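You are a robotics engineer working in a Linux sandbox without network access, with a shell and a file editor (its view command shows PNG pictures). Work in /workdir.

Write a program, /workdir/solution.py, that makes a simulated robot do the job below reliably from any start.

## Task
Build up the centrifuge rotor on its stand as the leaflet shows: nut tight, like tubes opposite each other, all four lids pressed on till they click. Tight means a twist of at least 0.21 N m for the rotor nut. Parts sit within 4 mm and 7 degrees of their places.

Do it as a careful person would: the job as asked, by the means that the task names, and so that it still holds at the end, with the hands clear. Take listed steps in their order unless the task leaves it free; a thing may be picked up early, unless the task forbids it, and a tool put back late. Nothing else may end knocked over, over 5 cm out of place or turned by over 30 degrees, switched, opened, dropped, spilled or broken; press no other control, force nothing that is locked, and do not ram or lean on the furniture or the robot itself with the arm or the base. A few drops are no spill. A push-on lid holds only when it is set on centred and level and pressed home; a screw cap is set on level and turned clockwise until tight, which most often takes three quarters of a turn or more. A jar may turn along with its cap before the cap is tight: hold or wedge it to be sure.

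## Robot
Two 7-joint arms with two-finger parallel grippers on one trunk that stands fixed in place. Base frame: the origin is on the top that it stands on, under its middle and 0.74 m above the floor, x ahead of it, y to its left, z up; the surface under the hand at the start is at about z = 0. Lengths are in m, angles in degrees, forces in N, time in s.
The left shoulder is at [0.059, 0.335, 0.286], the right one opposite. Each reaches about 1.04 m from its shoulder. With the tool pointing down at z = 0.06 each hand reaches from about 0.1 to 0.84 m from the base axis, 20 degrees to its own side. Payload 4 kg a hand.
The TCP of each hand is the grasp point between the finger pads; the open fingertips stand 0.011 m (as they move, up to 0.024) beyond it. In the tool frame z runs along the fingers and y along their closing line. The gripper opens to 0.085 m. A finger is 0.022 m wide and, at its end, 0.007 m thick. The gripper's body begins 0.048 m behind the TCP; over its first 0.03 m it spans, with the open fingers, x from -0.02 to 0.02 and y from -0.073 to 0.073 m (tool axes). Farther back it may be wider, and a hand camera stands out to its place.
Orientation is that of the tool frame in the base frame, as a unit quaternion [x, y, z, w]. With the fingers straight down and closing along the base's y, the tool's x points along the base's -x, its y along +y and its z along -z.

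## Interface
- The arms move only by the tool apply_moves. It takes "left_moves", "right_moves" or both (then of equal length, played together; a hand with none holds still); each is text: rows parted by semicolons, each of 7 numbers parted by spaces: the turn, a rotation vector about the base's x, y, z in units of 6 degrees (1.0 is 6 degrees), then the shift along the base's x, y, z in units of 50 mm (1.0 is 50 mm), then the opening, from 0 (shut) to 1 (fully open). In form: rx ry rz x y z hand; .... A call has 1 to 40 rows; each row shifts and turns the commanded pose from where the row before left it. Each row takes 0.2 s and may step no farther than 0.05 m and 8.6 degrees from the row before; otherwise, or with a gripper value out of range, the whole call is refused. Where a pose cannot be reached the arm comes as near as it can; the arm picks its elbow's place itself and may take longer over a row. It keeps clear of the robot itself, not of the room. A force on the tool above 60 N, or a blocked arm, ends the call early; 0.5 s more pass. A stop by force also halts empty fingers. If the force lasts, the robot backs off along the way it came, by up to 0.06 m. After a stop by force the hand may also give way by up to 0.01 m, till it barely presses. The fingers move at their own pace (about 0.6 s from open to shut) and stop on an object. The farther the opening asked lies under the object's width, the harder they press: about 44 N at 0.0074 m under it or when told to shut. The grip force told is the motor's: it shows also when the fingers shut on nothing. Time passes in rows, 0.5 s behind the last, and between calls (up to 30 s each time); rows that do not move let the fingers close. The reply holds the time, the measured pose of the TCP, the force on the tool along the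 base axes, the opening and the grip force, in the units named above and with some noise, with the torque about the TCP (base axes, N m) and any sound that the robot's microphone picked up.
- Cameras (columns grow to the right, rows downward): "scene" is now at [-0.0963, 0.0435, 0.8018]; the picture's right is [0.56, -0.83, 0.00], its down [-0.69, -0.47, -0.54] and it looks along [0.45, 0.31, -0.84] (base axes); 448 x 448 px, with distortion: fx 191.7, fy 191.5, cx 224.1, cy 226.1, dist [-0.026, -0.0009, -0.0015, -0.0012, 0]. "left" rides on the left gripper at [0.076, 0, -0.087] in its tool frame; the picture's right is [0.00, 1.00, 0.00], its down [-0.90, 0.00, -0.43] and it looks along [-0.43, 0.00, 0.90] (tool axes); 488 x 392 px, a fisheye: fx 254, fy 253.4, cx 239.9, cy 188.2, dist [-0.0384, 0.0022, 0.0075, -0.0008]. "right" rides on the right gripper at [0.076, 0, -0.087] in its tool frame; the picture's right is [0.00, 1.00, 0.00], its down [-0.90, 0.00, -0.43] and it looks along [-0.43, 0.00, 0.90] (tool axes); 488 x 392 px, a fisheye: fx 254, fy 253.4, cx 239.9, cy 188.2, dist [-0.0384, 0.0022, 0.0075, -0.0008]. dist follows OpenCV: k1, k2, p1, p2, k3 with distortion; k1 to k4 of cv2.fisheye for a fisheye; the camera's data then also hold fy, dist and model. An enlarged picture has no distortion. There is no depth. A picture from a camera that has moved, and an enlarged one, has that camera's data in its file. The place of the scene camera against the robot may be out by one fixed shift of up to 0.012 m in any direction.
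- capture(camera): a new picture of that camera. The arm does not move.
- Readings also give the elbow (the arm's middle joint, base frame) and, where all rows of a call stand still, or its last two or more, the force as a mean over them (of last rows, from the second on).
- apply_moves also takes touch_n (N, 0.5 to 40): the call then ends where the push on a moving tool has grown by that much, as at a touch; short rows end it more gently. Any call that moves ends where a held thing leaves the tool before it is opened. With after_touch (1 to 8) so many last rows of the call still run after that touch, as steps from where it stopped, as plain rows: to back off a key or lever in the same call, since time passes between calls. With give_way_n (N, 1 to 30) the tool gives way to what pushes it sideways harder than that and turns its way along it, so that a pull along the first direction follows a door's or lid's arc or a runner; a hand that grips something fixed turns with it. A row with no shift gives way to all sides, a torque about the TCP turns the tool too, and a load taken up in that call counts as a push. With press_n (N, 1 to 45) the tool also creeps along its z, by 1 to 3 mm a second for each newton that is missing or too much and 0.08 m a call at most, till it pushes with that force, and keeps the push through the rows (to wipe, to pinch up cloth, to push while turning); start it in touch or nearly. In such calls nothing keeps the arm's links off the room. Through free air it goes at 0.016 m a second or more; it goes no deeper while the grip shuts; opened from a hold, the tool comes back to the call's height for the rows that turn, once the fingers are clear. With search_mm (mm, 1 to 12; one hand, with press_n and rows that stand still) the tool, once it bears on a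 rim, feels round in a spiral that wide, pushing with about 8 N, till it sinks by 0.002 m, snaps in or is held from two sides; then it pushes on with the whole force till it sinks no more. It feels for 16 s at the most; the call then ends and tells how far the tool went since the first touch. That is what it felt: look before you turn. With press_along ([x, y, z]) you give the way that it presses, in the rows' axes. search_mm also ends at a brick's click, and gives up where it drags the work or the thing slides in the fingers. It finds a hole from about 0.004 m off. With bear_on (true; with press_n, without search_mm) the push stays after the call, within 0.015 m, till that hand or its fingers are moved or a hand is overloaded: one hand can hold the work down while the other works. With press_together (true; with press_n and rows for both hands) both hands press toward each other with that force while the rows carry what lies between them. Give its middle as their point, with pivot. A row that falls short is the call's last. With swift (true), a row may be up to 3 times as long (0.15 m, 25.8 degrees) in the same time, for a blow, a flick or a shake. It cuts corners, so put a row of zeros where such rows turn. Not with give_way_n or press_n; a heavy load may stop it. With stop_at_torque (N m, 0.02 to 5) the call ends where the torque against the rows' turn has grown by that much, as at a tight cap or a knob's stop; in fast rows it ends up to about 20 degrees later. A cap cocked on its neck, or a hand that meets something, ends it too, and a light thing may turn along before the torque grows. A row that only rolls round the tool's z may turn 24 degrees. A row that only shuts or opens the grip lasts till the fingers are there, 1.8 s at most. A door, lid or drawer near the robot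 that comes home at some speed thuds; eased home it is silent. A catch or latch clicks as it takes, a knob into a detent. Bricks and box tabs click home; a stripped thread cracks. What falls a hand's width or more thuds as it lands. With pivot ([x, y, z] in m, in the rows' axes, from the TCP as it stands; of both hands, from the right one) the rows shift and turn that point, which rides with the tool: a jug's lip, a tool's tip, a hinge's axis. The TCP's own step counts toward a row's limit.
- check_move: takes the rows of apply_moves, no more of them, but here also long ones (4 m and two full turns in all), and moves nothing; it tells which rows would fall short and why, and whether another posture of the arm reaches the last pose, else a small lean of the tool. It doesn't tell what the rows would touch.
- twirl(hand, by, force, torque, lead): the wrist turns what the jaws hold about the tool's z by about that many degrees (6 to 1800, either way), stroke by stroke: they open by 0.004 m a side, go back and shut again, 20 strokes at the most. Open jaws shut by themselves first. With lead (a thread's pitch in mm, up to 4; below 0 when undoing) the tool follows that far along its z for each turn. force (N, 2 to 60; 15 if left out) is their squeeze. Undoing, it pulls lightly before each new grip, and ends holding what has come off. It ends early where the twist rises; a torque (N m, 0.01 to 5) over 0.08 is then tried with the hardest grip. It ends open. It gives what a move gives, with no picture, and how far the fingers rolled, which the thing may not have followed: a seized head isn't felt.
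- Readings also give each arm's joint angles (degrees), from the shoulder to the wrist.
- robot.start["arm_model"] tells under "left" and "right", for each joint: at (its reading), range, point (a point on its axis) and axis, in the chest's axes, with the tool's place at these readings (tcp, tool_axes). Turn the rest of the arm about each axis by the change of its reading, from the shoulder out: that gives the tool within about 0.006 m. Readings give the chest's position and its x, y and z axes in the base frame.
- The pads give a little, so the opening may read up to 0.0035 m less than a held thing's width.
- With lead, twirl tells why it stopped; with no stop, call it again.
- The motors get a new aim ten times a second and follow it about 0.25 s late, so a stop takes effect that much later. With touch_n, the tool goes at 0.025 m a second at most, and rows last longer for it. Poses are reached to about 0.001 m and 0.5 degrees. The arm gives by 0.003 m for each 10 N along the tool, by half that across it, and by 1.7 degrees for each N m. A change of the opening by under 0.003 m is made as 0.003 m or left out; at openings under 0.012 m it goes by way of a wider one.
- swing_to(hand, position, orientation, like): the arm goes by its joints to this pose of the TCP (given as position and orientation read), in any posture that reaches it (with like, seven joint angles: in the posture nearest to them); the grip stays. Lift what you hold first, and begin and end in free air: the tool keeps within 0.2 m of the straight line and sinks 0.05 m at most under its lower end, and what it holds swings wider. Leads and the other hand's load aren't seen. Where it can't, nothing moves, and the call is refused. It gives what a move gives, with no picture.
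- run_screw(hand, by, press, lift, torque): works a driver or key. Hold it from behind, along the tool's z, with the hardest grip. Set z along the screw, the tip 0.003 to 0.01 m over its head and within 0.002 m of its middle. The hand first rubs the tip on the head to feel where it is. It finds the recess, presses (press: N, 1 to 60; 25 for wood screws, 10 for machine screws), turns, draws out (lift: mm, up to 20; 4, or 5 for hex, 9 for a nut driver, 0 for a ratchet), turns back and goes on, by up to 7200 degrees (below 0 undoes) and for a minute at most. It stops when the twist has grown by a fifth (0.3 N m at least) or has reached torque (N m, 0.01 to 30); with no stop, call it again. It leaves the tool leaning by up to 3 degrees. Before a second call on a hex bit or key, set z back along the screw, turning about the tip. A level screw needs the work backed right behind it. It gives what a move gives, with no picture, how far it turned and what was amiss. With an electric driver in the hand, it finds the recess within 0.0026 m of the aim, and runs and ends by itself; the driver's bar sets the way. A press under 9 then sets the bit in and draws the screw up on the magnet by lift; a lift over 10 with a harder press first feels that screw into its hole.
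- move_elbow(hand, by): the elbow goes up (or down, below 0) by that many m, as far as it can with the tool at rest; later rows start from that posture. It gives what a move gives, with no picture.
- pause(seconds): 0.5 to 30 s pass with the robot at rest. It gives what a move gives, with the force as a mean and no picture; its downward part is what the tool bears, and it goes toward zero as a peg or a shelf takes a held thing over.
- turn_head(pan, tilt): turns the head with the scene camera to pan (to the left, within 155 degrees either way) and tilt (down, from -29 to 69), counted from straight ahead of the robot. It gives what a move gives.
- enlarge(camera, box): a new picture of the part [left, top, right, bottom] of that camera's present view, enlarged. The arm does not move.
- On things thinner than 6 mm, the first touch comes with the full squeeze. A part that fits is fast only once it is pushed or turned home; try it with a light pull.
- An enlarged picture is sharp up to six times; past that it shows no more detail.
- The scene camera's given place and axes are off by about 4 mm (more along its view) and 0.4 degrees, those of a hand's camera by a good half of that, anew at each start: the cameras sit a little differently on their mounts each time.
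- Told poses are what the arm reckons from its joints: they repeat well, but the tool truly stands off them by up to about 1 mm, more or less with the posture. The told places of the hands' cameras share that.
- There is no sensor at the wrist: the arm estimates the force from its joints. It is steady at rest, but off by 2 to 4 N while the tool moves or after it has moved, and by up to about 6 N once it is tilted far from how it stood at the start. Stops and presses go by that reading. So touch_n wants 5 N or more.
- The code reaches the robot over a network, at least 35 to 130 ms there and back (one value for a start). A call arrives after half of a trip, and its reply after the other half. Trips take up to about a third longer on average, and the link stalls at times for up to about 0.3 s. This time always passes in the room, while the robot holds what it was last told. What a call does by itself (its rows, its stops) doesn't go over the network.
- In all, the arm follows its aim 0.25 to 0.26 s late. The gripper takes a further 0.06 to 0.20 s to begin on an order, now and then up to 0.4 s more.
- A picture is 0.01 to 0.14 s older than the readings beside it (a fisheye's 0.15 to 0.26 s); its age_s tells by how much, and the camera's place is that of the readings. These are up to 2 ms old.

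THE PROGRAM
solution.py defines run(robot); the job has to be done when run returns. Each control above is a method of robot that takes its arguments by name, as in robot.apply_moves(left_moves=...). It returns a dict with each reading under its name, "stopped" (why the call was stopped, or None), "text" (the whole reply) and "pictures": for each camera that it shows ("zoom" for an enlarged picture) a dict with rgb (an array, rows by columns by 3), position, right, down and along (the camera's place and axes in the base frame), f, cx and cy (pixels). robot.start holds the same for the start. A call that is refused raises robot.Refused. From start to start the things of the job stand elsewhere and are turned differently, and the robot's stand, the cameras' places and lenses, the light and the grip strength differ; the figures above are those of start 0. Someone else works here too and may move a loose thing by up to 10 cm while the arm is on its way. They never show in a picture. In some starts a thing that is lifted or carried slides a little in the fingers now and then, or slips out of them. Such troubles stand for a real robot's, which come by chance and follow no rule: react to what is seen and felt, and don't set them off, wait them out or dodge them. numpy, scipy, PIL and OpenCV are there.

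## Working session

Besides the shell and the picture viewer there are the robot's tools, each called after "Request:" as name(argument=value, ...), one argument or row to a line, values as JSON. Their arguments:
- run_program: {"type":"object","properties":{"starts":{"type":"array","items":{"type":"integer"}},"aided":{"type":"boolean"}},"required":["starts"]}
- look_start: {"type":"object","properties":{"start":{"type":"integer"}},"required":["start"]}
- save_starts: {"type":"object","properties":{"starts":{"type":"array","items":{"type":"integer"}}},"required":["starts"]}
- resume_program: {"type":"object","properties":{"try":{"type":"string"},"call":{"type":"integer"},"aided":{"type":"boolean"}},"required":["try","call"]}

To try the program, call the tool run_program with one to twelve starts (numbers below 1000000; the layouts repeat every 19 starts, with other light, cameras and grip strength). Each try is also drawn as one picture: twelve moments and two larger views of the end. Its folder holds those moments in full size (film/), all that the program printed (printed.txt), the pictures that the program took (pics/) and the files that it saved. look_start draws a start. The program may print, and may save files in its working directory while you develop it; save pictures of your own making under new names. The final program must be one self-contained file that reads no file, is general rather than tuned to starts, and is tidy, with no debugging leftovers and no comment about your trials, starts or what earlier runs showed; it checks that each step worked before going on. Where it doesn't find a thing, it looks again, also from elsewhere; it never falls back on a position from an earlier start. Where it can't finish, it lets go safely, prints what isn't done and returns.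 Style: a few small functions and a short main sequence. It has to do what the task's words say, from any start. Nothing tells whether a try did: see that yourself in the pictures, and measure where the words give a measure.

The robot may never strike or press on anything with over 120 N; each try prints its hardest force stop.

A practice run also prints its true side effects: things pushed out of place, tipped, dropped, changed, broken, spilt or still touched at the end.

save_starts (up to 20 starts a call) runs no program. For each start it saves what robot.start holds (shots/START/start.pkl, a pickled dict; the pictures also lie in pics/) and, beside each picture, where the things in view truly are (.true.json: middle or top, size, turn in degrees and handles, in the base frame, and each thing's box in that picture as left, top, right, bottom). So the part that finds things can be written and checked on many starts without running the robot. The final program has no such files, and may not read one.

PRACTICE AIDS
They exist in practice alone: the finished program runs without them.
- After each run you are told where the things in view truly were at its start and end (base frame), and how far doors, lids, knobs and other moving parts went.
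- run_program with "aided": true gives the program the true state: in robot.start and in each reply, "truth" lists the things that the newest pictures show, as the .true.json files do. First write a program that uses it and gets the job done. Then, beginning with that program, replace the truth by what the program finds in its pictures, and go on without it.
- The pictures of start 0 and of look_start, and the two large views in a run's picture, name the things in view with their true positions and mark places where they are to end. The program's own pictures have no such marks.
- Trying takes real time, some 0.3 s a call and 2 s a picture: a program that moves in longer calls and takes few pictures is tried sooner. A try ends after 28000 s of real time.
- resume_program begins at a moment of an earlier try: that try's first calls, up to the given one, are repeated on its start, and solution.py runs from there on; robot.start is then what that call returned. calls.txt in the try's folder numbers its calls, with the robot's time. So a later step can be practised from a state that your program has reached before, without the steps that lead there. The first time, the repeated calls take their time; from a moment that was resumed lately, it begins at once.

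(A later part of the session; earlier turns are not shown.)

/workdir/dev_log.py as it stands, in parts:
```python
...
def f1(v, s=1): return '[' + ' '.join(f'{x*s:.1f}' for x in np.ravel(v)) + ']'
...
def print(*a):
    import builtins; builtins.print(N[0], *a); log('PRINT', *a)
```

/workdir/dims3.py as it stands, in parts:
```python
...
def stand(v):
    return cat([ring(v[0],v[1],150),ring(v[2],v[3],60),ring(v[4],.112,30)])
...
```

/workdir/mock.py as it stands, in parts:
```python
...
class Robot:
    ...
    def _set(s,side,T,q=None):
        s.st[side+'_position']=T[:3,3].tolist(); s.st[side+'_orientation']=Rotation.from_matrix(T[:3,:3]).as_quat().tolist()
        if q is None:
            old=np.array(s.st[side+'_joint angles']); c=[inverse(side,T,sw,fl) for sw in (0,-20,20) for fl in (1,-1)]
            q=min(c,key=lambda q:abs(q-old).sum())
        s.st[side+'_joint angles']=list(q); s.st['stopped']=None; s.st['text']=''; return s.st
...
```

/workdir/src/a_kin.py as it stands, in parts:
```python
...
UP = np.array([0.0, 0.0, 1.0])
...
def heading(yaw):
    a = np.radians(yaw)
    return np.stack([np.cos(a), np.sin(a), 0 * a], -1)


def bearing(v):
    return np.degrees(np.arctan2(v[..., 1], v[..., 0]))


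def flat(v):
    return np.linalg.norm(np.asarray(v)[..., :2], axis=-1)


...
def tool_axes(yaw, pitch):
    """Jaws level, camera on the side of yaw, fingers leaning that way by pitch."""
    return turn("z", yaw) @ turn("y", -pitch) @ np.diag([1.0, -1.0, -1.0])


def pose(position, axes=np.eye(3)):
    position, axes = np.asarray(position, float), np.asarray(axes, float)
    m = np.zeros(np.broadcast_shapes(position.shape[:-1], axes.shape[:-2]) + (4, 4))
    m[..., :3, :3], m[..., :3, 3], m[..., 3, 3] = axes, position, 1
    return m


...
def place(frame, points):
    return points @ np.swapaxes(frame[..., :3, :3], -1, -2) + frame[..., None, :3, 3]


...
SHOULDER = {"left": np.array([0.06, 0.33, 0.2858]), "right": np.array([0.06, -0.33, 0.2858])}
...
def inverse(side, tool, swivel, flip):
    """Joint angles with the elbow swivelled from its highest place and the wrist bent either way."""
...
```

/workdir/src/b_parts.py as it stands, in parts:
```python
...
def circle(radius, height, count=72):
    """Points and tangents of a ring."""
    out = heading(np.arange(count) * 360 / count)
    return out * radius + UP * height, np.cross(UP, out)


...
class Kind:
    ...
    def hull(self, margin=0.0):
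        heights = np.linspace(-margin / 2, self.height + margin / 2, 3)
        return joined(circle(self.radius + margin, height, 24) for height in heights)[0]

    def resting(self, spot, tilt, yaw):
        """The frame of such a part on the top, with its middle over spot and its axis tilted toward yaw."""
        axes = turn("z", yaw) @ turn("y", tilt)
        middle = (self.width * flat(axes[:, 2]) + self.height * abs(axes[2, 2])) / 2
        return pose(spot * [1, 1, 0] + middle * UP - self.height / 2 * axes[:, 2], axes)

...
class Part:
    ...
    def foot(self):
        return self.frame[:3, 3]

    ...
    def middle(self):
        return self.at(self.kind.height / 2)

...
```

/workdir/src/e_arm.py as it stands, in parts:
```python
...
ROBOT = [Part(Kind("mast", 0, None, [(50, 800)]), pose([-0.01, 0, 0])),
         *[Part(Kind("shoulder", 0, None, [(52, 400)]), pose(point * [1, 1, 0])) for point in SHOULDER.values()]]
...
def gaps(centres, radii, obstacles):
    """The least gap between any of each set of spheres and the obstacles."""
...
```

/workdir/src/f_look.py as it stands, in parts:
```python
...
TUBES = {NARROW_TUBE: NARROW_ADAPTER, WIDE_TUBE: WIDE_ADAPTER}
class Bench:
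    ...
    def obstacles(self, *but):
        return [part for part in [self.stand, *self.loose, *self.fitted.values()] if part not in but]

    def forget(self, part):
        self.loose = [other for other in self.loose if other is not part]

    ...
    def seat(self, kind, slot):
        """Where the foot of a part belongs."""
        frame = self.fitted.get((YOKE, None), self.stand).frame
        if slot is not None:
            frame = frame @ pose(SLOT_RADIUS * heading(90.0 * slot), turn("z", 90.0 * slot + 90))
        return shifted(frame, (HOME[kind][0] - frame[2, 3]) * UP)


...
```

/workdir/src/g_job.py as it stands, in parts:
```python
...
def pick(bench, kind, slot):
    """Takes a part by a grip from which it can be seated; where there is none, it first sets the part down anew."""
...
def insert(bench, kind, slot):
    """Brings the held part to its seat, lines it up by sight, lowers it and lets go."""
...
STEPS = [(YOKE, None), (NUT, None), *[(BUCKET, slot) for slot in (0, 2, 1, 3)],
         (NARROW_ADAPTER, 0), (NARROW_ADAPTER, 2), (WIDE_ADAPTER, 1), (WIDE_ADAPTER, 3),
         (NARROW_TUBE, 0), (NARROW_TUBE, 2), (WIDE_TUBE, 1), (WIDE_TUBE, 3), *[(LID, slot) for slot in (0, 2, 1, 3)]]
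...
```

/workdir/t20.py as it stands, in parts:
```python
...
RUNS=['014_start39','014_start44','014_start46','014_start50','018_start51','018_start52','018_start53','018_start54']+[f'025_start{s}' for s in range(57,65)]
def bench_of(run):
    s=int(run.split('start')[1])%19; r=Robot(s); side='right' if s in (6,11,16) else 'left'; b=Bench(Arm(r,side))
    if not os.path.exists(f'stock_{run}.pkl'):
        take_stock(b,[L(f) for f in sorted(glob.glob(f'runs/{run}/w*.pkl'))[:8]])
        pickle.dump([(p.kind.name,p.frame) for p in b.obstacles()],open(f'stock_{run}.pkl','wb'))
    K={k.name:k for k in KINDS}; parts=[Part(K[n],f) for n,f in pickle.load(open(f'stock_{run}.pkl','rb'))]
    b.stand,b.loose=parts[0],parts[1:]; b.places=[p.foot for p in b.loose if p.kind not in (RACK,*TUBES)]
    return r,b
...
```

```bash
cd /workdir; cat > t21.py <<'E'
from t20 import *
import copy,collections
rng=np.random.default_rng(int(sys.argv[1])); T=collections.Counter(); t0=time.time()
_take=dev.take; TAKES=[]
def take(b,parts,grips):
    r=_take(b,parts,grips)
    if r: TAKES.append(round(float(np.degrees(np.arccos(-(np.linalg.inv(b.held))[2,2])))))
    return r
dev.take=take
def fall(b,part,tilt):
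    k=part.kind; obs=b.obstacles(part); sgn=np.sign(SHOULDER[b.arm.side][1])
    def gap(f):
        pts=np.concatenate([circle(k.width/2,h,16)[0] for h in np.linspace(0,k.height,7)])
        return gaps(place(f,pts)[None],0,obs+ROBOT)[0]
    for _ in range(200):
        u=rng.random(); spot=part.foot*(1-u)+b.stand.foot*u+np.r_[rng.normal(0,.06,2),0]; yaw=rng.uniform(0,360)
        if gap(k.resting(spot,tilt,yaw))<=0: continue
        d=heading(yaw+90)*.002
        for _ in range(int(rng.choice([0,30,80]))):
            if gap(k.resting(spot+d,tilt,yaw))<=0: break
            spot=spot+d
        if abs(spot[1]-b.stand.foot[1]-sgn*.09)<.22 and 0.05<spot[0]<1.0: return k.resting(spot,tilt,yaw),gap(k.resting(spot,tilt,yaw))
while time.time()-t0<480:
    run=rng.choice(RUNS[:4]+RUNS[8:]); r,b=bench_of(run); n=rng.integers(1,18)
    for kind,slot in STEPS[:n]:
        p=min([p for p in b.loose if p.kind is kind],key=lambda p:flat(p.foot-b.stand.foot)); b.forget(p); b.fitted[kind,slot]=Part(kind,b.seat(kind,slot))
    kind,slot=STEPS[n]; p=min([p for p in b.loose if p.kind is kind],key=lambda p:flat(p.foot-b.stand.foot))
    tilt=180. if kind not in TUBES and rng.random()<.15 else 90.
    p.frame,g=fall(b,p,tilt)
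    # the fallen one is taken last
    while sum(q.kind is kind for q in b.loose)>1:
        b.forget(next(q for q in b.loose if q.kind is kind and q is not p)); b.fitted[kind,slot]=Part(kind,b.seat(kind,slot)); n+=1; kind,slot=STEPS[n]
    TAKES.clear(); t=time.time(); f0=p.frame.copy(); snap=[(q.kind.name,q.frame.copy()) for q in b.obstacles()]
    r._set(b.arm.side,pose(b.stand.foot+.31*UP,tool_axes(0.,0.)),inverse(b.arm.side,pose(b.stand.foot+.31*UP,tool_axes(0.,0.)),0,1)); b.arm.reply=r.st
    try: pick(b,kind,slot); insert(b,kind,slot); res='ok'
    except Trouble as e:
        res=str(e); near=min(b.obstacles(p),key=lambda o:gaps(place(f0,kind.hull())[None],0,[o])[0])
        print(run,kind.name,tilt,f1(Part(kind,f0).middle[:2],1e3),'yaw',round(float(bearing(f0[:3,2]))),'gap %.3f'%g,near.kind.name,'r=%.3f'%flat(Part(kind,f0).middle-b.stand.foot),TAKES,res)
    T[kind.name,tilt,res=='ok',len(TAKES)]+=1
for k in sorted(T): print(k,T[k])
E
(timeout 570 python -u t21.py 1 > o1.txt 2>&1 & timeout 570 python -u t21.py 2 > o2.txt 2>&1; wait; cat o1.txt; grep -v "^(" o2.txt | head -60)
```

```text
014_start50 nut 90.0 [642.6 581.5] yaw -11 gap 0.014 bucket r=0.298 [90] the nut cannot be set down as it is held
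025_start63 bucket 90.0 [556.6 -255.2] yaw 152 gap 0.014 stand r=0.170 [98, 98, 98, 98] no bucket can be taken
025_start60 narrow adapter 90.0 [651.5 426.1] yaw 137 gap 0.000 stand r=0.137 [] no narrow adapter can be taken
025_start57 wide tube 90.0 [543.5 193.3] yaw -22 gap 0.001 stand r=0.127 [] no wide tube can be taken
014_start44 bucket 180.0 [577.1 -189.5] yaw 17 gap 0.000 stand r=0.138 [] no bucket can be taken
014_start39 bucket 90.0 [278.9 401.3] yaw 172 gap 0.053 bucket r=0.296 [105, 98, 98, 98] no bucket can be taken
014_start39 narrow tube 90.0 [368.6 288.4] yaw -173 gap 0.006 stand r=0.175 [105, 98, 90, 90] no narrow tube can be taken
014_start50 bucket 90.0 [259.8 325.6] yaw 170 gap 0.009 lid r=0.342 [98, 90, 90, 90] no bucket can be taken
025_start64 nut 90.0 [413.4 256.1] yaw 117 gap 0.001 rack r=0.210 [] no nut can be taken
025_start58 bucket 90.0 [498.0 411.7] yaw -15 gap 0.005 stand r=0.152 [105, 105, 105, 105] no bucket can be taken
014_start44 bucket 90.0 [575.0 -187.4] yaw 47 gap 0.002 stand r=0.135 [] no bucket can be taken
025_start64 narrow tube 90.0 [503.4 318.2] yaw -90 gap 0.008 stand r=0.163 [98, 98, 98, 98] no narrow tube can be taken
014_start46 nut 90.0 [510.8 397.9] yaw -126 gap 0.001 stand r=0.128 [] no nut can be taken
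014_start50 nut 90.0 [572.0 486.9] yaw 133 gap 0.001 narrow adapter r=0.202 [] no nut can be taken
025_start62 narrow tube 90.0 [456.3 321.8] yaw -121 gap 0.001 rack r=0.156 [68, 68, 68, 68] no narrow tube can be taken
025_start61 bucket 90.0 [317.2 188.6] yaw -65 gap 0.000 rack r=0.299 [] no bucket can be taken
025_start61 wide tube 90.0 [364.9 179.4] yaw -9 gap 0.001 rack r=0.259 [] no wide tube can be taken
014_start50 narrow tube 90.0 [472.6 301.4] yaw 64 gap 0.000 stand r=0.128 [] no narrow tube can be taken
025_start62 wide adapter 90.0 [911.8 517.5] yaw -119 gap 0.010 lid r=0.355 [] no wide adapter can be taken
014_start50 narrow tube 90.0 [522.4 187.7] yaw -31 gap 0.004 stand r=0.126 [] no narrow tube can be taken
025_start57 bucket 90.0 [416.3 362.0] yaw -123 gap 0.014 rack r=0.181 [98, 105, 105, 105] no bucket can be taken
025_start57 narrow adapter 90.0 [958.6 424.4] yaw -98 gap 0.070 lid r=0.386 [] no narrow adapter can be taken
025_start63 narrow tube 90.0 [565.8 -68.3] yaw 112 gap 0.001 stand r=0.122 [] no narrow tube can be taken
025_start59 narrow tube 90.0 [448.2 279.1] yaw 124 gap 0.001 rack r=0.159 [] no narrow tube can be taken
014_start44 bucket 90.0 [519.6 -240.6] yaw 15 gap 0.002 stand r=0.134 [] no bucket can be taken
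014_start50 bucket 90.0 [623.6 476.6] yaw -148 gap 0.000 wide adapter r=0.192 [] no bucket can be taken
025_start57 wide tube 90.0 [466.3 186.5] yaw 44 gap 0.001 rack r=0.176 [105, 105, 98, 98] no wide tube can be taken
025_start58 bucket 90.0 [178.1 227.1] yaw -29 gap 0.002 wide tube r=0.367 [] no bucket can be taken
025_start63 bucket 90.0 [529.0 -246.5] yaw 64 gap 0.001 stand r=0.147 [90, 98, 98, 98] no bucket can be taken
025_start58 bucket 90.0 [290.2 303.9] yaw 75 gap 0.001 rack r=0.255 [] no bucket can be taken
014_start44 narrow adapter 90.0 [133.8 -314.0] yaw 95 gap 0.002 lid r=0.377 [] no narrow adapter can be taken
025_start62 bucket 90.0 [511.8 553.2] yaw -94 gap 0.014 narrow adapter r=0.248 [90, 90, 90, 90] no bucket can be taken
025_start58 narrow adapter 90.0 [671.6 332.7] yaw 152 gap 0.001 stand r=0.145 [82, 82, 82, 82] no narrow adapter can be taken
014_start44 bucket 180.0 [579.8 -184.8] yaw 12 gap 0.000 stand r=0.138 [] no bucket can be taken
025_start61 bucket 180.0 [500.4 411.8] yaw -118 gap 0.000 yoke r=0.147 [135, 90, 90, 90] no bucket can be taken
025_start61 bucket 180.0 [487.6 452.4] yaw -70 gap 0.031 wide tube r=0.187 [135, 90, 90, 90] no bucket can be taken
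014_start44 lid 90.0 [699.7 -114.0] yaw -17 gap 0.001 rack r=0.242 [98, 90, 90, 90] no lid can be taken
025_start61 lid 90.0 [855.7 508.8] yaw -37 gap 0.136 yoke r=0.335 [113, 98, 98, 98] no lid can be taken
025_start62 wide adapter 90.0 [718.3 397.2] yaw 122 gap 0.001 stand r=0.127 [] no wide adapter can be taken
014_start39 wide tube 90.0 [148.2 352.2] yaw 72 gap 0.009 lid r=0.404 [] no wide tube can be taken
025_start58 bucket 90.0 [278.9 344.5] yaw -175 gap 0.001 wide tube r=0.275 [105, 98, 98, 98] no bucket can be taken
025_start59 nut 90.0 [620.4 559.4] yaw 90 gap 0.010 narrow adapter r=0.241 [82, 82, 82, 82] no nut can be taken
025_start64 narrow tube 90.0 [486.2 371.3] yaw 3 gap 0.063 lid r=0.215 [90, 98, 98, 98] no narrow tube can be taken
014_start44 bucket 90.0 [514.3 -286.7] yaw 73 gap 0.018 stand r=0.175 [90, 98, 98, 98] no bucket can be taken
014_start44 bucket 90.0 [733.9 -211.3] yaw -51 gap 0.002 lid r=0.291 [] no bucket can be taken
025_start61 bucket 90.0 [352.3 345.8] yaw 2 gap 0.006 rack r=0.247 [] no bucket can be taken
025_start63 bucket 90.0 [579.6 -172.1] yaw 69 gap 0.001 stand r=0.135 [] no bucket can be taken
014_start44 bucket 90.0 [482.2 -302.0] yaw 134 gap 0.001 wide adapter r=0.182 [98, 98, 98, 98] no bucket can be taken
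025_start64 narrow adapter 90.0 [593.5 329.5] yaw -165 gap 0.000 bucket r=0.132 [] no narrow adapter can be taken
025_start57 narrow tube 90.0 [747.7 271.9] yaw 18 gap 0.000 stand r=0.163 [105, 98, 98, 98] no narrow tube can be taken
014_start39 bucket 90.0 [400.3 304.3] yaw -139 gap 0.001 stand r=0.147 [] no bucket can be taken
025_start58 narrow adapter 90.0 [680.6 269.0] yaw 114 gap 0.000 stand r=0.138 [] no narrow adapter can be taken
025_start64 wide adapter 180.0 [733.1 259.9] yaw 165 gap 0.001 stand r=0.133 [] no wide adapter can be taken
025_start63 narrow adapter 90.0 [312.1 -372.4] yaw 155 gap 0.026 lid r=0.291 [105, 98, 98, 98] no narrow adapter can be taken
025_start60 lid 90.0 [700.9 387.8] yaw 134 gap 0.000 stand r=0.131 [] no lid can be taken
025_start63 bucket 90.0 [629.4 -165.5] yaw -19 gap 0.000 wide tube r=0.181 [90, 98, 98, 98] no bucket can be taken
025_start60 bucket 90.0 [605.7 444.6] yaw 145 gap 0.001 stand r=0.148 [] no bucket can be taken
025_start59 lid 90.0 [448.1 279.3] yaw -82 gap 0.000 rack r=0.159 [] no lid can be taken
025_start62 wide tube 90.0 [367.7 347.6] yaw -169 gap 0.040 rack r=0.246 [98, 90, 90, 90] no wide tube can be taken
025_start57 wide tube 90.0 [381.9 318.9] yaw -180 gap 0.002 rack r=0.208 [] no wide tube can be taken
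025_start61 lid 90.0 [903.8 349.9] yaw 80 gap 0.165 bucket r=0.313 [] no lid can be taken
025_start57 wide adapter 180.0 [491.2 414.9] yaw 133 gap 0.001 yoke r=0.143 [135, 90, 90, 90] no wide adapter can be taken
025_start60 narrow tube 90.0 [749.7 292.4] yaw 120 gap 0.001 stand r=0.142 [] no narrow tube can be taken
025_start58 narrow tube 90.0 [426.8 307.4] yaw -112 gap 0.002 stand r=0.123 [] no narrow tube can be taken
025_start63 wide tube 90.0 [706.1 -89.0] yaw 27 gap 0.001 rack r=0.253 [] no wide tube can be taken
025_start57 narrow adapter 180.0 [647.6 518.3] yaw 117 gap 0.023 lid r=0.215 [135, 90] the narrow adapter cannot be set down as it is held
014_start46 narrow adapter 90.0 [571.4 441.5] yaw 26 gap 0.003 stand r=0.136 [] no narrow adapter can be taken
025_start57 wide tube 90.0 [721.7 590.9] yaw -5 gap 0.058 wide tube r=0.309 [105, 98, 98, 98] no wide tube can be taken
025_start63 wide tube 90.0 [564.3 -54.1] yaw 120 gap 0.001 stand r=0.127 [] no wide tube can be taken
025_start58 lid 90.0 [636.2 171.1] yaw 53 gap 0.002 stand r=0.134 [] no lid can be taken
025_start59 bucket 90.0 [509.3 422.1] yaw -158 gap 0.001 stand r=0.139 [] no bucket can be taken
025_start61 wide adapter 90.0 [642.6 423.2] yaw 142 gap 0.001 stand r=0.133 [] no wide adapter can be taken
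025_start59 lid 90.0 [790.3 510.5] yaw 42 gap 0.085 yoke r=0.268 [113, 98, 90, 90] no lid can be taken
025_start62 narrow tube 90.0 [501.8 379.2] yaw -116 gap 0.002 stand r=0.123 [] no narrow tube can be taken
025_start64 wide adapter 90.0 [695.3 405.6] yaw 6 gap 0.030 wide adapter r=0.222 [98, 98, 98, 98] no wide adapter can be taken
025_start63 bucket 90.0 [491.2 -244.4] yaw 12 gap 0.001 stand r=0.131 [] no bucket can be taken
014_start50 narrow tube 90.0 [396.7 340.9] yaw -174 gap 0.002 rack r=0.210 [] no narrow tube can be taken
014_start46 nut 180.0 [421.0 316.1] yaw -39 gap 0.037 rack r=0.182 [135, 120, 112, 112] no nut can be taken
025_start60 narrow adapter 90.0 [772.6 398.0] yaw -33 gap 0.002 lid r=0.194 [98, 90, 90, 90] no narrow adapter can be taken
025_start59 lid 90.0 [817.5 466.4] yaw 73 gap 0.097 yoke r=0.261 [112, 98, 90, 90] no lid can be taken
014_start39 wide adapter 90.0 [751.6 481.9] yaw 92 gap 0.063 lid r=0.300 [98, 90, 90, 90] no wide adapter can be taken
014_start50 bucket 90.0 [429.5 422.6] yaw 34 gap 0.001 lid r=0.218 [] no bucket can be taken
025_start61 lid 90.0 [826.1 344.2] yaw 35 gap 0.088 stand r=0.235 [112, 98, 98, 98] no lid can be taken
025_start61 narrow tube 90.0 [405.1 390.2] yaw -5 gap 0.001 wide tube r=0.211 [98, 98, 98, 98] no narrow tube can be taken
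025_start57 bucket 90.0 [506.6 198.6] yaw -58 gap 0.002 stand r=0.140 [] no bucket can be taken
014_start46 nut 90.0 [418.6 282.0] yaw -178 gap 0.001 rack r=0.186 [] no nut can be taken
025_start61 wide adapter 90.0 [675.9 511.0] yaw 59 gap 0.001 lid r=0.227 [98, 98, 98, 98] no wide adapter can be taken
014_start46 wide adapter 90.0 [643.5 439.1] yaw 152 gap 0.004 stand r=0.136 [] no wide adapter can be taken
025_start64 bucket 90.0 [526.0 306.6] yaw -119 gap 0.001 stand r=0.140 [105, 105, 105, 105] no bucket can be taken
025_start59 nut 90.0 [717.6 418.7] yaw 80 gap 0.015 wide adapter r=0.152 [] no nut can be taken
025_start64 lid 90.0 [688.4 309.6] yaw 138 gap 0.001 stand r=0.133 [] no lid can be taken
014_start50 narrow adapter 180.0 [531.4 406.1] yaw 172 gap 0.006 stand r=0.138 [135, 90, 90, 90] no narrow adapter can be taken
025_start62 bucket 90.0 [513.8 514.5] yaw -53 gap 0.002 narrow adapter r=0.212 [98, 90, 90, 90] no bucket can be taken
025_start58 narrow tube 90.0 [429.8 313.6] yaw -113 gap 0.001 stand r=0.122 [] no narrow tube can be taken
025_start62 nut 90.0 [442.1 352.5] yaw -106 gap 0.045 nut r=0.172 [90, 90, 90, 90] no nut can be taken
025_start64 wide adapter 90.0 [551.5 344.5] yaw -15 gap 0.007 stand r=0.159 [105, 98, 98, 98] no wide adapter can be taken
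025_start58 bucket 90.0 [688.4 416.1] yaw -116 gap 0.001 narrow adapter r=0.209 [98, 98, 98, 98] no bucket can be taken
014_start50 narrow adapter 90.0 [773.6 496.2] yaw 77 gap 0.047 wide adapter r=0.272 [105, 90, 90, 90] no narrow adapter can be taken
014_start39 bucket 90.0 [414.4 310.3] yaw 64 gap 0.005 stand r=0.135 [] no bucket can be taken
025_start61 wide tube 90.0 [316.6 300.8] yaw -85 gap 0.001 rack r=0.278 [98, 98, 98, 98] no wide tube can be taken
025_start64 nut 180.0 [369.4 266.7] yaw 132 gap 0.011 rack r=0.255 [] no nut can be taken
014_start44 bucket 90.0 [624.3 -395.2] yaw -19 gap 0.001 wide adapter r=0.320 [90, 98, 98, 98] no bucket can be taken
025_start61 bucket 180.0 [377.1 339.7] yaw -112 gap 0.000 rack r=0.222 [120, 90, 90, 90] no bucket can be taken
025_start61 nut 90.0 [870.7 478.5] yaw -41 gap 0.001 wide adapter r=0.329 [] no nut can be taken
025_start61 wide adapter 90.0 [965.5 471.1] yaw -18 gap 0.001 lid r=0.409 [128, 98, 98, 98] no wide adapter can be taken
014_start44 lid 90.0 [891.3 -110.0] yaw -79 gap 0.140 rack r=0.434 [] no lid can be taken
025_start57 nut 90.0 [383.0 543.4] yaw -107 gap 0.044 nut r=0.311 [98, 98, 98, 98] no nut can be taken
014_start44 lid 90.0 [708.9 -112.3] yaw 21 gap 0.001 rack r=0.252 [] no lid can be taken
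025_start57 nut 90.0 [465.8 446.5] yaw 20 gap 0.000 bucket r=0.183 [] no nut can be taken
014_start46 nut 180.0 [285.2 346.8] yaw 90 gap 0.046 rack r=0.320 [135, 120, 112, 112] no nut can be taken
014_start50 bucket 90.0 [624.4 573.0] yaw 58 gap 0.067 bucket r=0.288 [90, 90, 90, 90] no bucket can be taken
014_start44 bucket 90.0 [382.3 -263.9] yaw 112 gap 0.008 stand r=0.161 [98, 98, 98, 98] no bucket can be taken
025_start61 bucket 90.0 [408.0 370.0] yaw -42 gap 0.001 rack r=0.200 [] no bucket can be taken
025_start60 narrow adapter 180.0 [635.2 425.5] yaw 107 gap 0.000 stand r=0.132 [] no narrow adapter can be taken
025_start57 narrow tube 90.0 [354.1 342.4] yaw 146 gap 0.001 rack r=0.238 [105, 105, 98, 98] no narrow tube can be taken
025_start58 lid 90.0 [670.1 207.4] yaw 88 gap 0.001 bucket r=0.141 [] no lid can be taken
025_start61 narrow adapter 90.0 [722.7 359.8] yaw 145 gap 0.001 stand r=0.141 [] no narrow adapter can be taken
025_start58 lid 90.0 [866.1 335.0] yaw -45 gap 0.000 bucket r=0.331 [112, 98, 90, 90] no lid can be taken
025_start64 narrow adapter 90.0 [844.6 411.7] yaw 90 gap 0.000 lid r=0.313 [98, 98, 98, 98] no narrow adapter can be taken
025_start61 wide adapter 180.0 [533.5 493.7] yaw 85 gap 0.072 stand r=0.204 [135, 98, 98, 98] no wide adapter can be taken
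025_start59 narrow adapter 90.0 [857.1 476.3] yaw -4 gap 0.025 wide adapter r=0.299 [112, 98, 90, 90] no narrow adapter can be taken
014_start44 lid 90.0 [682.7 -206.1] yaw -38 gap 0.088 lid r=0.241 [98, 90, 90, 90] no lid can be taken
025_start63 bucket 90.0 [978.1 -163.9] yaw -135 gap 0.033 lid r=0.525 [] no bucket can be taken
025_start64 nut 90.0 [460.6 381.7] yaw 59 gap 0.001 bucket r=0.239 [] no nut can be taken
025_start64 bucket 90.0 [366.0 274.0] yaw 5 gap 0.006 rack r=0.260 [] no bucket can be taken
025_start59 lid 90.0 [490.8 245.2] yaw -44 gap 0.000 stand r=0.134 [] no lid can be taken
025_start61 narrow tube 90.0 [421.8 334.7] yaw 154 gap 0.000 stand r=0.177 [] no narrow tube can be taken
025_start59 wide adapter 90.0 [786.6 364.3] yaw 56 gap 0.032 bucket r=0.190 [113, 98, 90, 90] no wide adapter can be taken
014_start39 nut 90.0 [519.3 422.2] yaw -113 gap 0.031 nut r=0.157 [90, 90, 90, 90] no nut can be taken
025_start60 wide adapter 90.0 [758.8 565.6] yaw -46 gap 0.050 lid r=0.309 [105, 90, 90, 90] no wide adapter can be taken
025_start61 narrow tube 90.0 [401.3 345.5] yaw -176 gap 0.018 rack r=0.199 [] no narrow tube can be taken
025_start61 nut 90.0 [783.9 454.4] yaw -140 gap 0.019 narrow adapter r=0.245 [] no nut can be taken
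025_start61 bucket 180.0 [445.3 378.9] yaw -26 gap 0.001 wide tube r=0.170 [] no bucket can be taken
025_start63 nut 90.0 [464.0 -296.0] yaw 136 gap 0.001 wide adapter r=0.177 [] no nut can be taken
025_start59 narrow tube 90.0 [467.2 268.8] yaw 134 gap 0.008 rack r=0.144 [] no narrow tube can be taken
014_start50 nut 90.0 [604.0 510.8] yaw 17 gap 0.001 bucket r=0.224 [] no nut can be taken
014_start50 lid 90.0 [329.9 354.9] yaw 177 gap 0.002 rack r=0.279 [] no lid can be taken
025_start61 bucket 90.0 [228.1 279.3] yaw -70 gap 0.000 wide tube r=0.367 [] no bucket can be taken
014_start39 nut 90.0 [428.3 412.4] yaw 47 gap 0.001 bucket r=0.185 [] no nut can be taken
025_start62 wide adapter 90.0 [892.9 450.5] yaw -66 gap 0.000 lid r=0.307 [] no wide adapter can be taken
014_start44 bucket 90.0 [637.7 -173.4] yaw 140 gap 0.009 wide tube r=0.188 [] no bucket can be taken
< truncated lines 142-200 >
... [408.5 419.5] yaw 48 gap 0.004 lid r=0.233 [90, 90, 90, 90] no narrow tube can be taken
025_start61 nut 90.0 [866.2 540.9] yaw 124 gap 0.016 wide adapter r=0.363 [] no nut can be taken
025_start59 nut 90.0 [440.1 428.0] yaw 101 gap 0.015 bucket r=0.196 [] no nut can be taken
025_start57 narrow adapter 90.0 [728.0 501.4] yaw -111 gap 0.001 wide adapter r=0.235 [90] the narrow adapter cannot be set down as it is held
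025_start61 nut 90.0 [935.5 537.9] yaw -96 gap 0.011 wide adapter r=0.416 [] no nut can be taken
014_start50 narrow adapter 180.0 [629.3 416.2] yaw -161 gap 0.001 stand r=0.133 [] no narrow adapter can be taken
025_start59 nut 90.0 [650.3 621.6] yaw -162 gap 0.069 nut r=0.306 [82, 82, 82, 82] no nut can be taken
025_start58 wide tube 90.0 [199.6 202.4] yaw -145 gap 0.000 lid r=0.349 [] no wide tube can be taken
025_start62 narrow adapter 90.0 [909.6 398.5] yaw -68 gap 0.005 lid r=0.306 [] no narrow adapter can be taken
025_start61 bucket 90.0 [552.8 489.4] yaw -72 gap 0.001 narrow adapter r=0.195 [90, 90, 90, 90] no bucket can be taken
025_start60 bucket 90.0 [569.1 435.0] yaw 169 gap 0.002 stand r=0.144 [] no bucket can be taken
025_start61 bucket 90.0 [492.8 459.7] yaw -145 gap 0.026 wide tube r=0.190 [98, 90, 90, 90] no bucket can be taken
025_start60 narrow tube 90.0 [578.1 178.0] yaw -11 gap 0.001 stand r=0.122 [] no narrow tube can be taken
014_start44 nut 90.0 [283.0 -185.7] yaw -81 gap 0.058 stand r=0.186 [105, 98, 98, 98] no nut can be taken
025_start64 nut 180.0 [273.8 413.6] yaw 136 gap 0.058 bucket r=0.403 [135, 135, 128, 120] no nut can be taken
014_start46 nut 90.0 [487.1 422.1] yaw -70 gap 0.025 bucket r=0.162 [98, 98, 98, 98] no nut can be taken
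025_start60 nut 90.0 [458.4 378.0] yaw 137 gap 0.001 wide tube r=0.170 [] no nut can be taken
025_start62 wide tube 90.0 [459.0 389.8] yaw -56 gap 0.001 stand r=0.166 [90, 90, 90, 90] no wide tube can be taken
014_start39 lid 90.0 [708.4 196.0] yaw 68 gap 0.044 stand r=0.180 [112, 98, 90, 90] no lid can be taken
025_start62 narrow tube 90.0 [445.9 283.0] yaw 149 gap 0.000 rack r=0.172 [75, 68, 68, 68] no narrow tube can be taken
025_start61 wide tube 90.0 [465.0 421.3] yaw -29 gap 0.008 stand r=0.178 [90, 98, 98, 98] no wide tube can be taken
014_start46 wide adapter 90.0 [641.5 442.7] yaw -7 gap 0.002 lid r=0.139 [] no wide adapter can be taken
025_start60 lid 90.0 [690.0 514.4] yaw 58 gap 0.089 stand r=0.233 [98, 90, 90, 90] no lid can be taken
025_start57 narrow tube 90.0 [481.3 370.2] yaw -109 gap 0.001 stand r=0.124 [] no narrow tube can be taken
025_start64 bucket 90.0 [603.1 425.5] yaw -26 gap 0.027 bucket r=0.227 [90, 90, 90, 90] no bucket can be taken
025_start59 bucket 90.0 [479.1 399.7] yaw 42 gap 0.009 stand r=0.147 [82, 90, 90, 90] no bucket can be taken
025_start59 wide tube 90.0 [710.0 239.3] yaw 34 gap 0.000 stand r=0.134 [] no wide tube can be taken
014_start46 narrow adapter 90.0 [596.2 477.1] yaw -72 gap 0.009 bucket r=0.168 [90, 90, 90, 90] no narrow adapter can be taken
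025_start59 narrow tube 90.0 [380.3 379.2] yaw -132 gap 0.001 rack r=0.230 [98, 90, 90, 90] no narrow tube can be taken
025_start57 bucket 90.0 [302.2 353.6] yaw 134 gap 0.002 wide tube r=0.291 [] no bucket can be taken
025_start57 narrow adapter 90.0 [791.8 407.3] yaw 87 gap 0.001 wide adapter r=0.223 [98, 98, 98, 98] no narrow adapter can be taken
025_start62 narrow adapter 90.0 [749.8 339.1] yaw 85 gap 0.002 bucket r=0.138 [] no narrow adapter can be taken
025_start57 narrow tube 90.0 [395.4 355.4] yaw -119 gap 0.000 rack r=0.200 [68, 68, 68, 68] no narrow tube can be taken
025_start61 lid 90.0 [807.4 474.4] yaw 13 gap 0.094 yoke r=0.276 [105, 98, 98, 98] no lid can be taken
025_start58 bucket 90.0 [608.8 509.2] yaw -116 gap 0.001 wide adapter r=0.252 [] no bucket can be taken
014_start50 nut 90.0 [697.5 568.2] yaw -31 gap 0.064 nut r=0.298 [105, 98, 98, 98] no nut can be taken
025_start57 bucket 90.0 [477.6 399.6] yaw -155 gap 0.000 stand r=0.143 [] no bucket can be taken
025_start58 lid 90.0 [809.4 339.2] yaw -30 gap 0.126 stand r=0.277 [113, 98, 90, 90] no lid can be taken
014_start39 narrow tube 90.0 [475.8 375.7] yaw 35 gap 0.007 stand r=0.128 [] no narrow tube can be taken
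025_start58 nut 90.0 [434.8 561.6] yaw 33 gap 0.099 bucket r=0.314 [90, 90, 90, 90] no nut can be taken
025_start62 nut 90.0 [456.6 333.3] yaw -161 gap 0.032 nut r=0.156 [90, 90, 90, 90] no nut can be taken
025_start63 bucket 90.0 [599.1 -236.2] yaw -131 gap 0.000 yoke r=0.186 [90, 98, 98, 98] no bucket can be taken
025_start59 wide adapter 90.0 [821.7 568.1] yaw -32 gap 0.137 lid r=0.332 [112, 98, 90, 90] no wide adapter can be taken
014_start46 nut 90.0 [421.3 275.8] yaw -91 gap 0.002 rack r=0.184 [98, 98, 98, 98] no nut can be taken
014_start50 nut 90.0 [681.8 517.8] yaw -123 gap 0.031 nut r=0.245 [82, 82, 82, 82] no nut can be taken
025_start57 narrow adapter 90.0 [662.1 462.0] yaw -89 gap 0.008 stand r=0.167 [98, 105, 98, 98] no narrow adapter can be taken
025_start64 bucket 90.0 [500.3 295.5] yaw 15 gap 0.003 stand r=0.150 [98, 98, 98, 98] no bucket can be taken
014_start50 nut 90.0 [588.4 459.8] yaw 105 gap 0.001 narrow adapter r=0.174 [] no nut can be taken
014_start44 bucket 90.0 [554.1 -325.8] yaw 176 gap 0.002 wide adapter r=0.226 [98, 98, 98, 98] no bucket can be taken
025_start60 nut 90.0 [504.7 460.2] yaw 1 gap 0.000 bucket r=0.193 [] no nut can be taken
014_start39 nut 90.0 [537.2 481.0] yaw -88 gap 0.001 bucket r=0.215 [] no nut can be taken
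025_start58 nut 180.0 [529.9 473.3] yaw -43 gap 0.013 bucket r=0.207 [135, 98, 90, 90] no nut can be taken
025_start59 narrow adapter 90.0 [572.3 497.6] yaw 8 gap 0.047 bucket r=0.181 [98, 90, 90, 90] no narrow adapter can be taken
014_start46 lid 90.0 [662.4 428.4] yaw 144 gap 0.001 stand r=0.134 [] no lid can be taken
025_start57 wide adapter 90.0 [559.7 455.3] yaw -130 gap 0.000 stand r=0.147 [90, 90, 90, 90] no wide adapter can be taken
025_start61 wide adapter 90.0 [723.1 400.6] yaw 8 gap 0.005 stand r=0.163 [98, 98, 98, 98] no wide adapter can be taken
025_start64 bucket 90.0 [590.5 351.4] yaw -114 gap 0.000 stand r=0.154 [98, 98, 98, 98] no bucket can be taken
025_start59 nut 90.0 [736.3 456.3] yaw -108 gap 0.001 wide adapter r=0.192 [] no nut can be taken
014_start39 lid 90.0 [729.0 307.2] yaw -16 gap 0.040 bucket r=0.191 [98, 90, 90, 90] no lid can be taken
025_start63 narrow adapter 90.0 [282.4 -191.2] yaw -138 gap 0.029 stand r=0.187 [98, 98, 98, 98] no narrow adapter can be taken
014_start50 nut 90.0 [676.2 185.1] yaw 42 gap 0.001 stand r=0.127 [] no nut can be taken
014_start39 narrow tube 90.0 [368.0 267.1] yaw 174 gap 0.000 bucket r=0.175 [] no narrow tube can be taken
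('bucket', 90.0, False, 0) 36
('bucket', 90.0, False, 4) 32
('bucket', 90.0, True, 2) 91
('bucket', 90.0, True, 3) 31
('bucket', 180.0, False, 0) 4
('bucket', 180.0, False, 4) 4
('bucket', 180.0, True, 3) 27
('bucket', 180.0, True, 4) 6
('lid', 90.0, False, 0) 16
('lid', 90.0, False, 4) 16
('lid', 90.0, True, 1) 101
('lid', 90.0, True, 2) 56
('lid', 90.0, True, 3) 4
('lid', 180.0, False, 0) 1
('lid', 180.0, True, 2) 27
('lid', 180.0, True, 3) 2
('narrow adapter', 90.0, False, 0) 10
('narrow adapter', 90.0, False, 1) 1
('narrow adapter', 90.0, False, 4) 13
('narrow adapter', 90.0, True, 1) 26
('narrow adapter', 90.0, True, 2) 32
('narrow adapter', 90.0, True, 3) 3
('narrow adapter', 180.0, False, 0) 3
('narrow adapter', 180.0, False, 2) 1
('narrow adapter', 180.0, False, 4) 1
('narrow adapter', 180.0, True, 2) 6
('narrow adapter', 180.0, True, 3) 5
('narrow tube', 90.0, False, 0) 21
('narrow tube', 90.0, False, 4) 14
('narrow tube', 90.0, True, 1) 30
('narrow tube', 90.0, True, 2) 31
('narrow tube', 90.0, True, 3) 4
('nut', 90.0, False, 0) 25
('nut', 90.0, False, 1) 1
('nut', 90.0, False, 4) 14
('nut', 90.0, True, 1) 2
('nut', 90.0, True, 2) 1
('nut', 180.0, False, 0) 1
('nut', 180.0, False, 4) 5
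('nut', 180.0, True, 2) 1
('wide adapter', 90.0, False, 0) 8
('wide adapter', 90.0, False, 4) 15
('wide adapter', 90.0, True, 1) 24
('wide adapter', 90.0, True, 2) 24
('wide adapter', 90.0, True, 3) 4
('wide adapter', 180.0, False, 0) 1
('wide adapter', 180.0, False, 4) 2
('wide adapter', 180.0, True, 2) 14
('wide adapter', 180.0, True, 3) 2
('wide tube', 90.0, False, 0) 9
('wide tube', 90.0, False, 4) 7
('wide tube', 90.0, True, 1) 26
('wide tube', 90.0, True, 2) 30
('wide tube', 90.0, True, 3) 14
025_start59 bucket 90.0 [694.8 221.8] yaw 39 gap 0.004 stand r=0.134 [] no bucket can be taken
014_start50 wide adapter 90.0 [448.5 485.0] yaw 132 gap 0.000 lid r=0.250 [98, 90, 90, 90] no wide adapter can be taken
025_start58 narrow tube 90.0 [347.6 329.0] yaw 155 gap 0.036 stand r=0.205 [98, 90, 90, 90] no narrow tube can be taken
025_start60 wide adapter 180.0 [900.3 430.0] yaw -54 gap 0.056 lid r=0.322 [135, 90, 90, 90] no wide adapter can be taken
014_start50 bucket 90.0 [500.7 458.2] yaw -106 gap 0.000 narrow adapter r=0.198 [] no bucket can be taken
014_start39 nut 90.0 [490.0 485.5] yaw -42 gap 0.043 nut r=0.225 [98, 90, 90, 90] no nut can be taken
025_start61 nut 90.0 [861.0 534.8] yaw -10 gap 0.014 wide adapter r=0.355 [] no nut can be taken
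025_start64 wide adapter 90.0 [768.8 293.6] yaw -124 gap 0.003 lid r=0.181 [90, 98, 98, 98] no wide adapter can be taken
014_start44 bucket 90.0 [548.0 -216.9] yaw 35 gap 0.001 stand r=0.131 [] no bucket can be taken
014_start39 narrow tube 90.0 [576.3 393.1] yaw -175 gap 0.001 stand r=0.131 [] no narrow tube can be taken
014_start39 bucket 90.0 [407.1 301.1] yaw -83 gap 0.001 stand r=0.140 [120, 105, 105, 105] no bucket can be taken
025_start60 lid 90.0 [477.6 335.7] yaw -119 gap 0.001 stand r=0.136 [] no lid can be taken
014_start44 bucket 90.0 [557.7 -207.4] yaw -120 gap 0.000 stand r=0.132 [] no bucket can be taken
025_start62 narrow tube 90.0 [275.3 309.3] yaw 81 gap 0.005 lid r=0.338 [] no narrow tube can be taken
025_start61 narrow tube 90.0 [491.6 363.7] yaw -129 gap 0.000 stand r=0.122 [] no narrow tube can be taken
014_start44 nut 90.0 [277.7 -201.5] yaw -172 gap 0.051 narrow adapter r=0.197 [98, 98, 98, 98] no nut can be taken
014_start50 narrow tube 90.0 [446.3 427.3] yaw 102 gap 0.001 lid r=0.208 [98, 90, 90, 90] no narrow tube can be taken
025_start64 bucket 90.0 [403.5 281.5] yaw 156 gap 0.001 rack r=0.227 [] no bucket can be taken
014_start44 narrow adapter 90.0 [287.1 -248.7] yaw -177 gap 0.001 lid r=0.213 [98, 98, 98, 98] no narrow adapter can be taken
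025_start63 bucket 90.0 [330.5 -193.1] yaw 103 gap 0.005 stand r=0.145 [] no bucket can be taken
025_start63 narrow tube 90.0 [724.9 -72.6] yaw 84 gap 0.001 rack r=0.274 [] no narrow tube can be taken
025_start64 narrow tube 90.0 [408.6 277.1] yaw 170 gap 0.017 rack r=0.221 [105, 97, 98, 98] no narrow tube can be taken
014_start46 lid 90.0 [797.9 493.7] yaw 7 gap 0.082 yoke r=0.269 [105, 90, 90, 90] no lid can be taken
014_start46 nut 90.0 [480.7 267.4] yaw -99 gap 0.001 stand r=0.129 [] no nut can be taken
014_start39 nut 90.0 [630.5 437.2] yaw -110 gap 0.035 bucket r=0.192 [82, 90, 90, 90] no nut can be taken
025_start59 wide tube 90.0 [553.4 200.7] yaw 151 gap 0.001 stand r=0.128 [] no wide tube can be taken
025_start62 nut 90.0 [313.7 361.5] yaw 102 gap 0.000 wide tube r=0.301 [] no nut can be taken
025_start59 narrow tube 90.0 [436.6 266.4] yaw 86 gap 0.001 rack r=0.174 [] no narrow tube can be taken
025_start57 nut 180.0 [423.1 435.2] yaw 20 gap 0.005 bucket r=0.208 [] no nut can be taken
025_start57 narrow adapter 90.0 [702.7 536.9] yaw 79 gap 0.040 narrow adapter r=0.252 [105, 98, 98, 98] no narrow adapter can be taken
025_start61 narrow adapter 90.0 [727.4 419.7] yaw 21 gap 0.020 stand r=0.179 [98, 98, 98, 98] no narrow adapter can be taken
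025_start63 narrow tube 90.0 [562.9 -58.5] yaw 115 gap 0.003 stand r=0.124 [] no narrow tube can be taken
025_start64 narrow adapter 90.0 [725.0 260.3] yaw 119 gap 0.000 stand r=0.126 [] no narrow adapter can be taken
025_start57 narrow tube 90.0 [489.2 425.7] yaw -96 gap 0.001 stand r=0.152 [90, 90, 90, 90] no narrow tube can be taken
025_start57 wide tube 90.0 [489.4 477.4] yaw -52 gap 0.025 wide tube r=0.194 [90, 90, 90, 90] no wide tube can be taken
014_start44 narrow adapter 90.0 [158.7 -78.6] yaw -158 gap 0.091 narrow adapter r=0.302 [105, 98, 98, 98] no narrow adapter can be taken
025_start57 wide tube 90.0 [486.3 410.6] yaw -106 gap 0.001 stand r=0.143 [105, 105, 98, 98] no wide tube can be taken
025_start57 bucket 180.0 [525.0 442.0] yaw -37 gap 0.001 wide adapter r=0.146 [] no bucket can be taken
025_start61 narrow tube 90.0 [494.4 372.2] yaw -117 gap 0.002 stand r=0.124 [] no narrow tube can be taken
025_start62 wide adapter 90.0 [802.3 521.8] yaw -68 gap 0.000 lid r=0.272 [90, 90, 90, 90] no wide adapter can be taken
025_start57 bucket 90.0 [252.4 235.0] yaw 71 gap 0.032 wide tube r=0.346 [98, 105, 105, 105] no bucket can be taken
014_start50 nut 90.0 [625.9 526.7] yaw 70 gap 0.001 bucket r=0.242 [] no nut can be taken
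025_start57 narrow tube 90.0 [423.7 339.1] yaw -171 gap 0.000 stand r=0.169 [105, 98, 98, 98] no narrow tube can be taken
025_start64 wide adapter 90.0 [626.4 356.1] yaw -141 gap 0.001 bucket r=0.158 [90, 98, 98, 98] no wide adapter can be taken
025_start60 wide adapter 90.0 [744.3 468.6] yaw -87 gap 0.000 lid r=0.220 [98, 90, 90, 90] no wide adapter can be taken
025_start59 wide tube 90.0 [438.5 313.5] yaw 122 gap 0.001 rack r=0.164 [] no wide tube can be taken
025_start60 wide adapter 90.0 [680.3 485.6] yaw 22 gap 0.048 wide adapter r=0.203 [98, 90, 90, 90] no wide adapter can be taken
025_start63 narrow tube 90.0 [586.4 -53.3] yaw -76 gap 0.000 rack r=0.147 [] no narrow tube can be taken
025_start59 narrow tube 90.0 [539.2 473.6] yaw -93 gap 0.001 stand r=0.167 [90, 90, 90, 90] no narrow tube can be taken
025_start63 wide tube 90.0 [841.3 -120.4] yaw 164 gap 0.004 lid r=0.386 [] no wide tube can be taken
025_start61 bucket 180.0 [492.8 416.7] yaw 74 gap 0.007 yoke r=0.156 [135, 90, 90, 90] no bucket can be taken
025_start64 nut 90.0 [275.4 270.3] yaw 40 gap 0.012 bucket r=0.347 [] no nut can be taken
014_start50 narrow adapter 90.0 [468.0 510.6] yaw 68 gap 0.001 wide adapter r=0.260 [90, 90, 90, 90] no narrow adapter can be taken
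025_start58 bucket 90.0 [544.9 399.1] yaw -170 gap 0.000 stand r=0.133 [] no bucket can be taken
025_start63 narrow adapter 90.0 [321.9 -267.6] yaw -173 gap 0.010 lid r=0.199 [98, 98, 98, 98] no narrow adapter can be taken
025_start61 lid 90.0 [949.3 507.8] yaw 74 gap 0.235 yoke r=0.411 [] no lid can be taken
025_start63 bucket 90.0 [815.0 -57.4] yaw 102 gap 0.000 wide tube r=0.365 [98, 98, 98, 98] no bucket can be taken
025_start61 lid 90.0 [789.4 442.5] yaw 80 gap 0.080 yoke r=0.242 [105, 98, 98, 98] no lid can be taken
014_start44 bucket 90.0 [627.4 -144.0] yaw -59 gap 0.001 wide tube r=0.171 [] no bucket can be taken
014_start44 lid 90.0 [351.6 -200.2] yaw -47 gap 0.001 stand r=0.132 [] no lid can be taken
```

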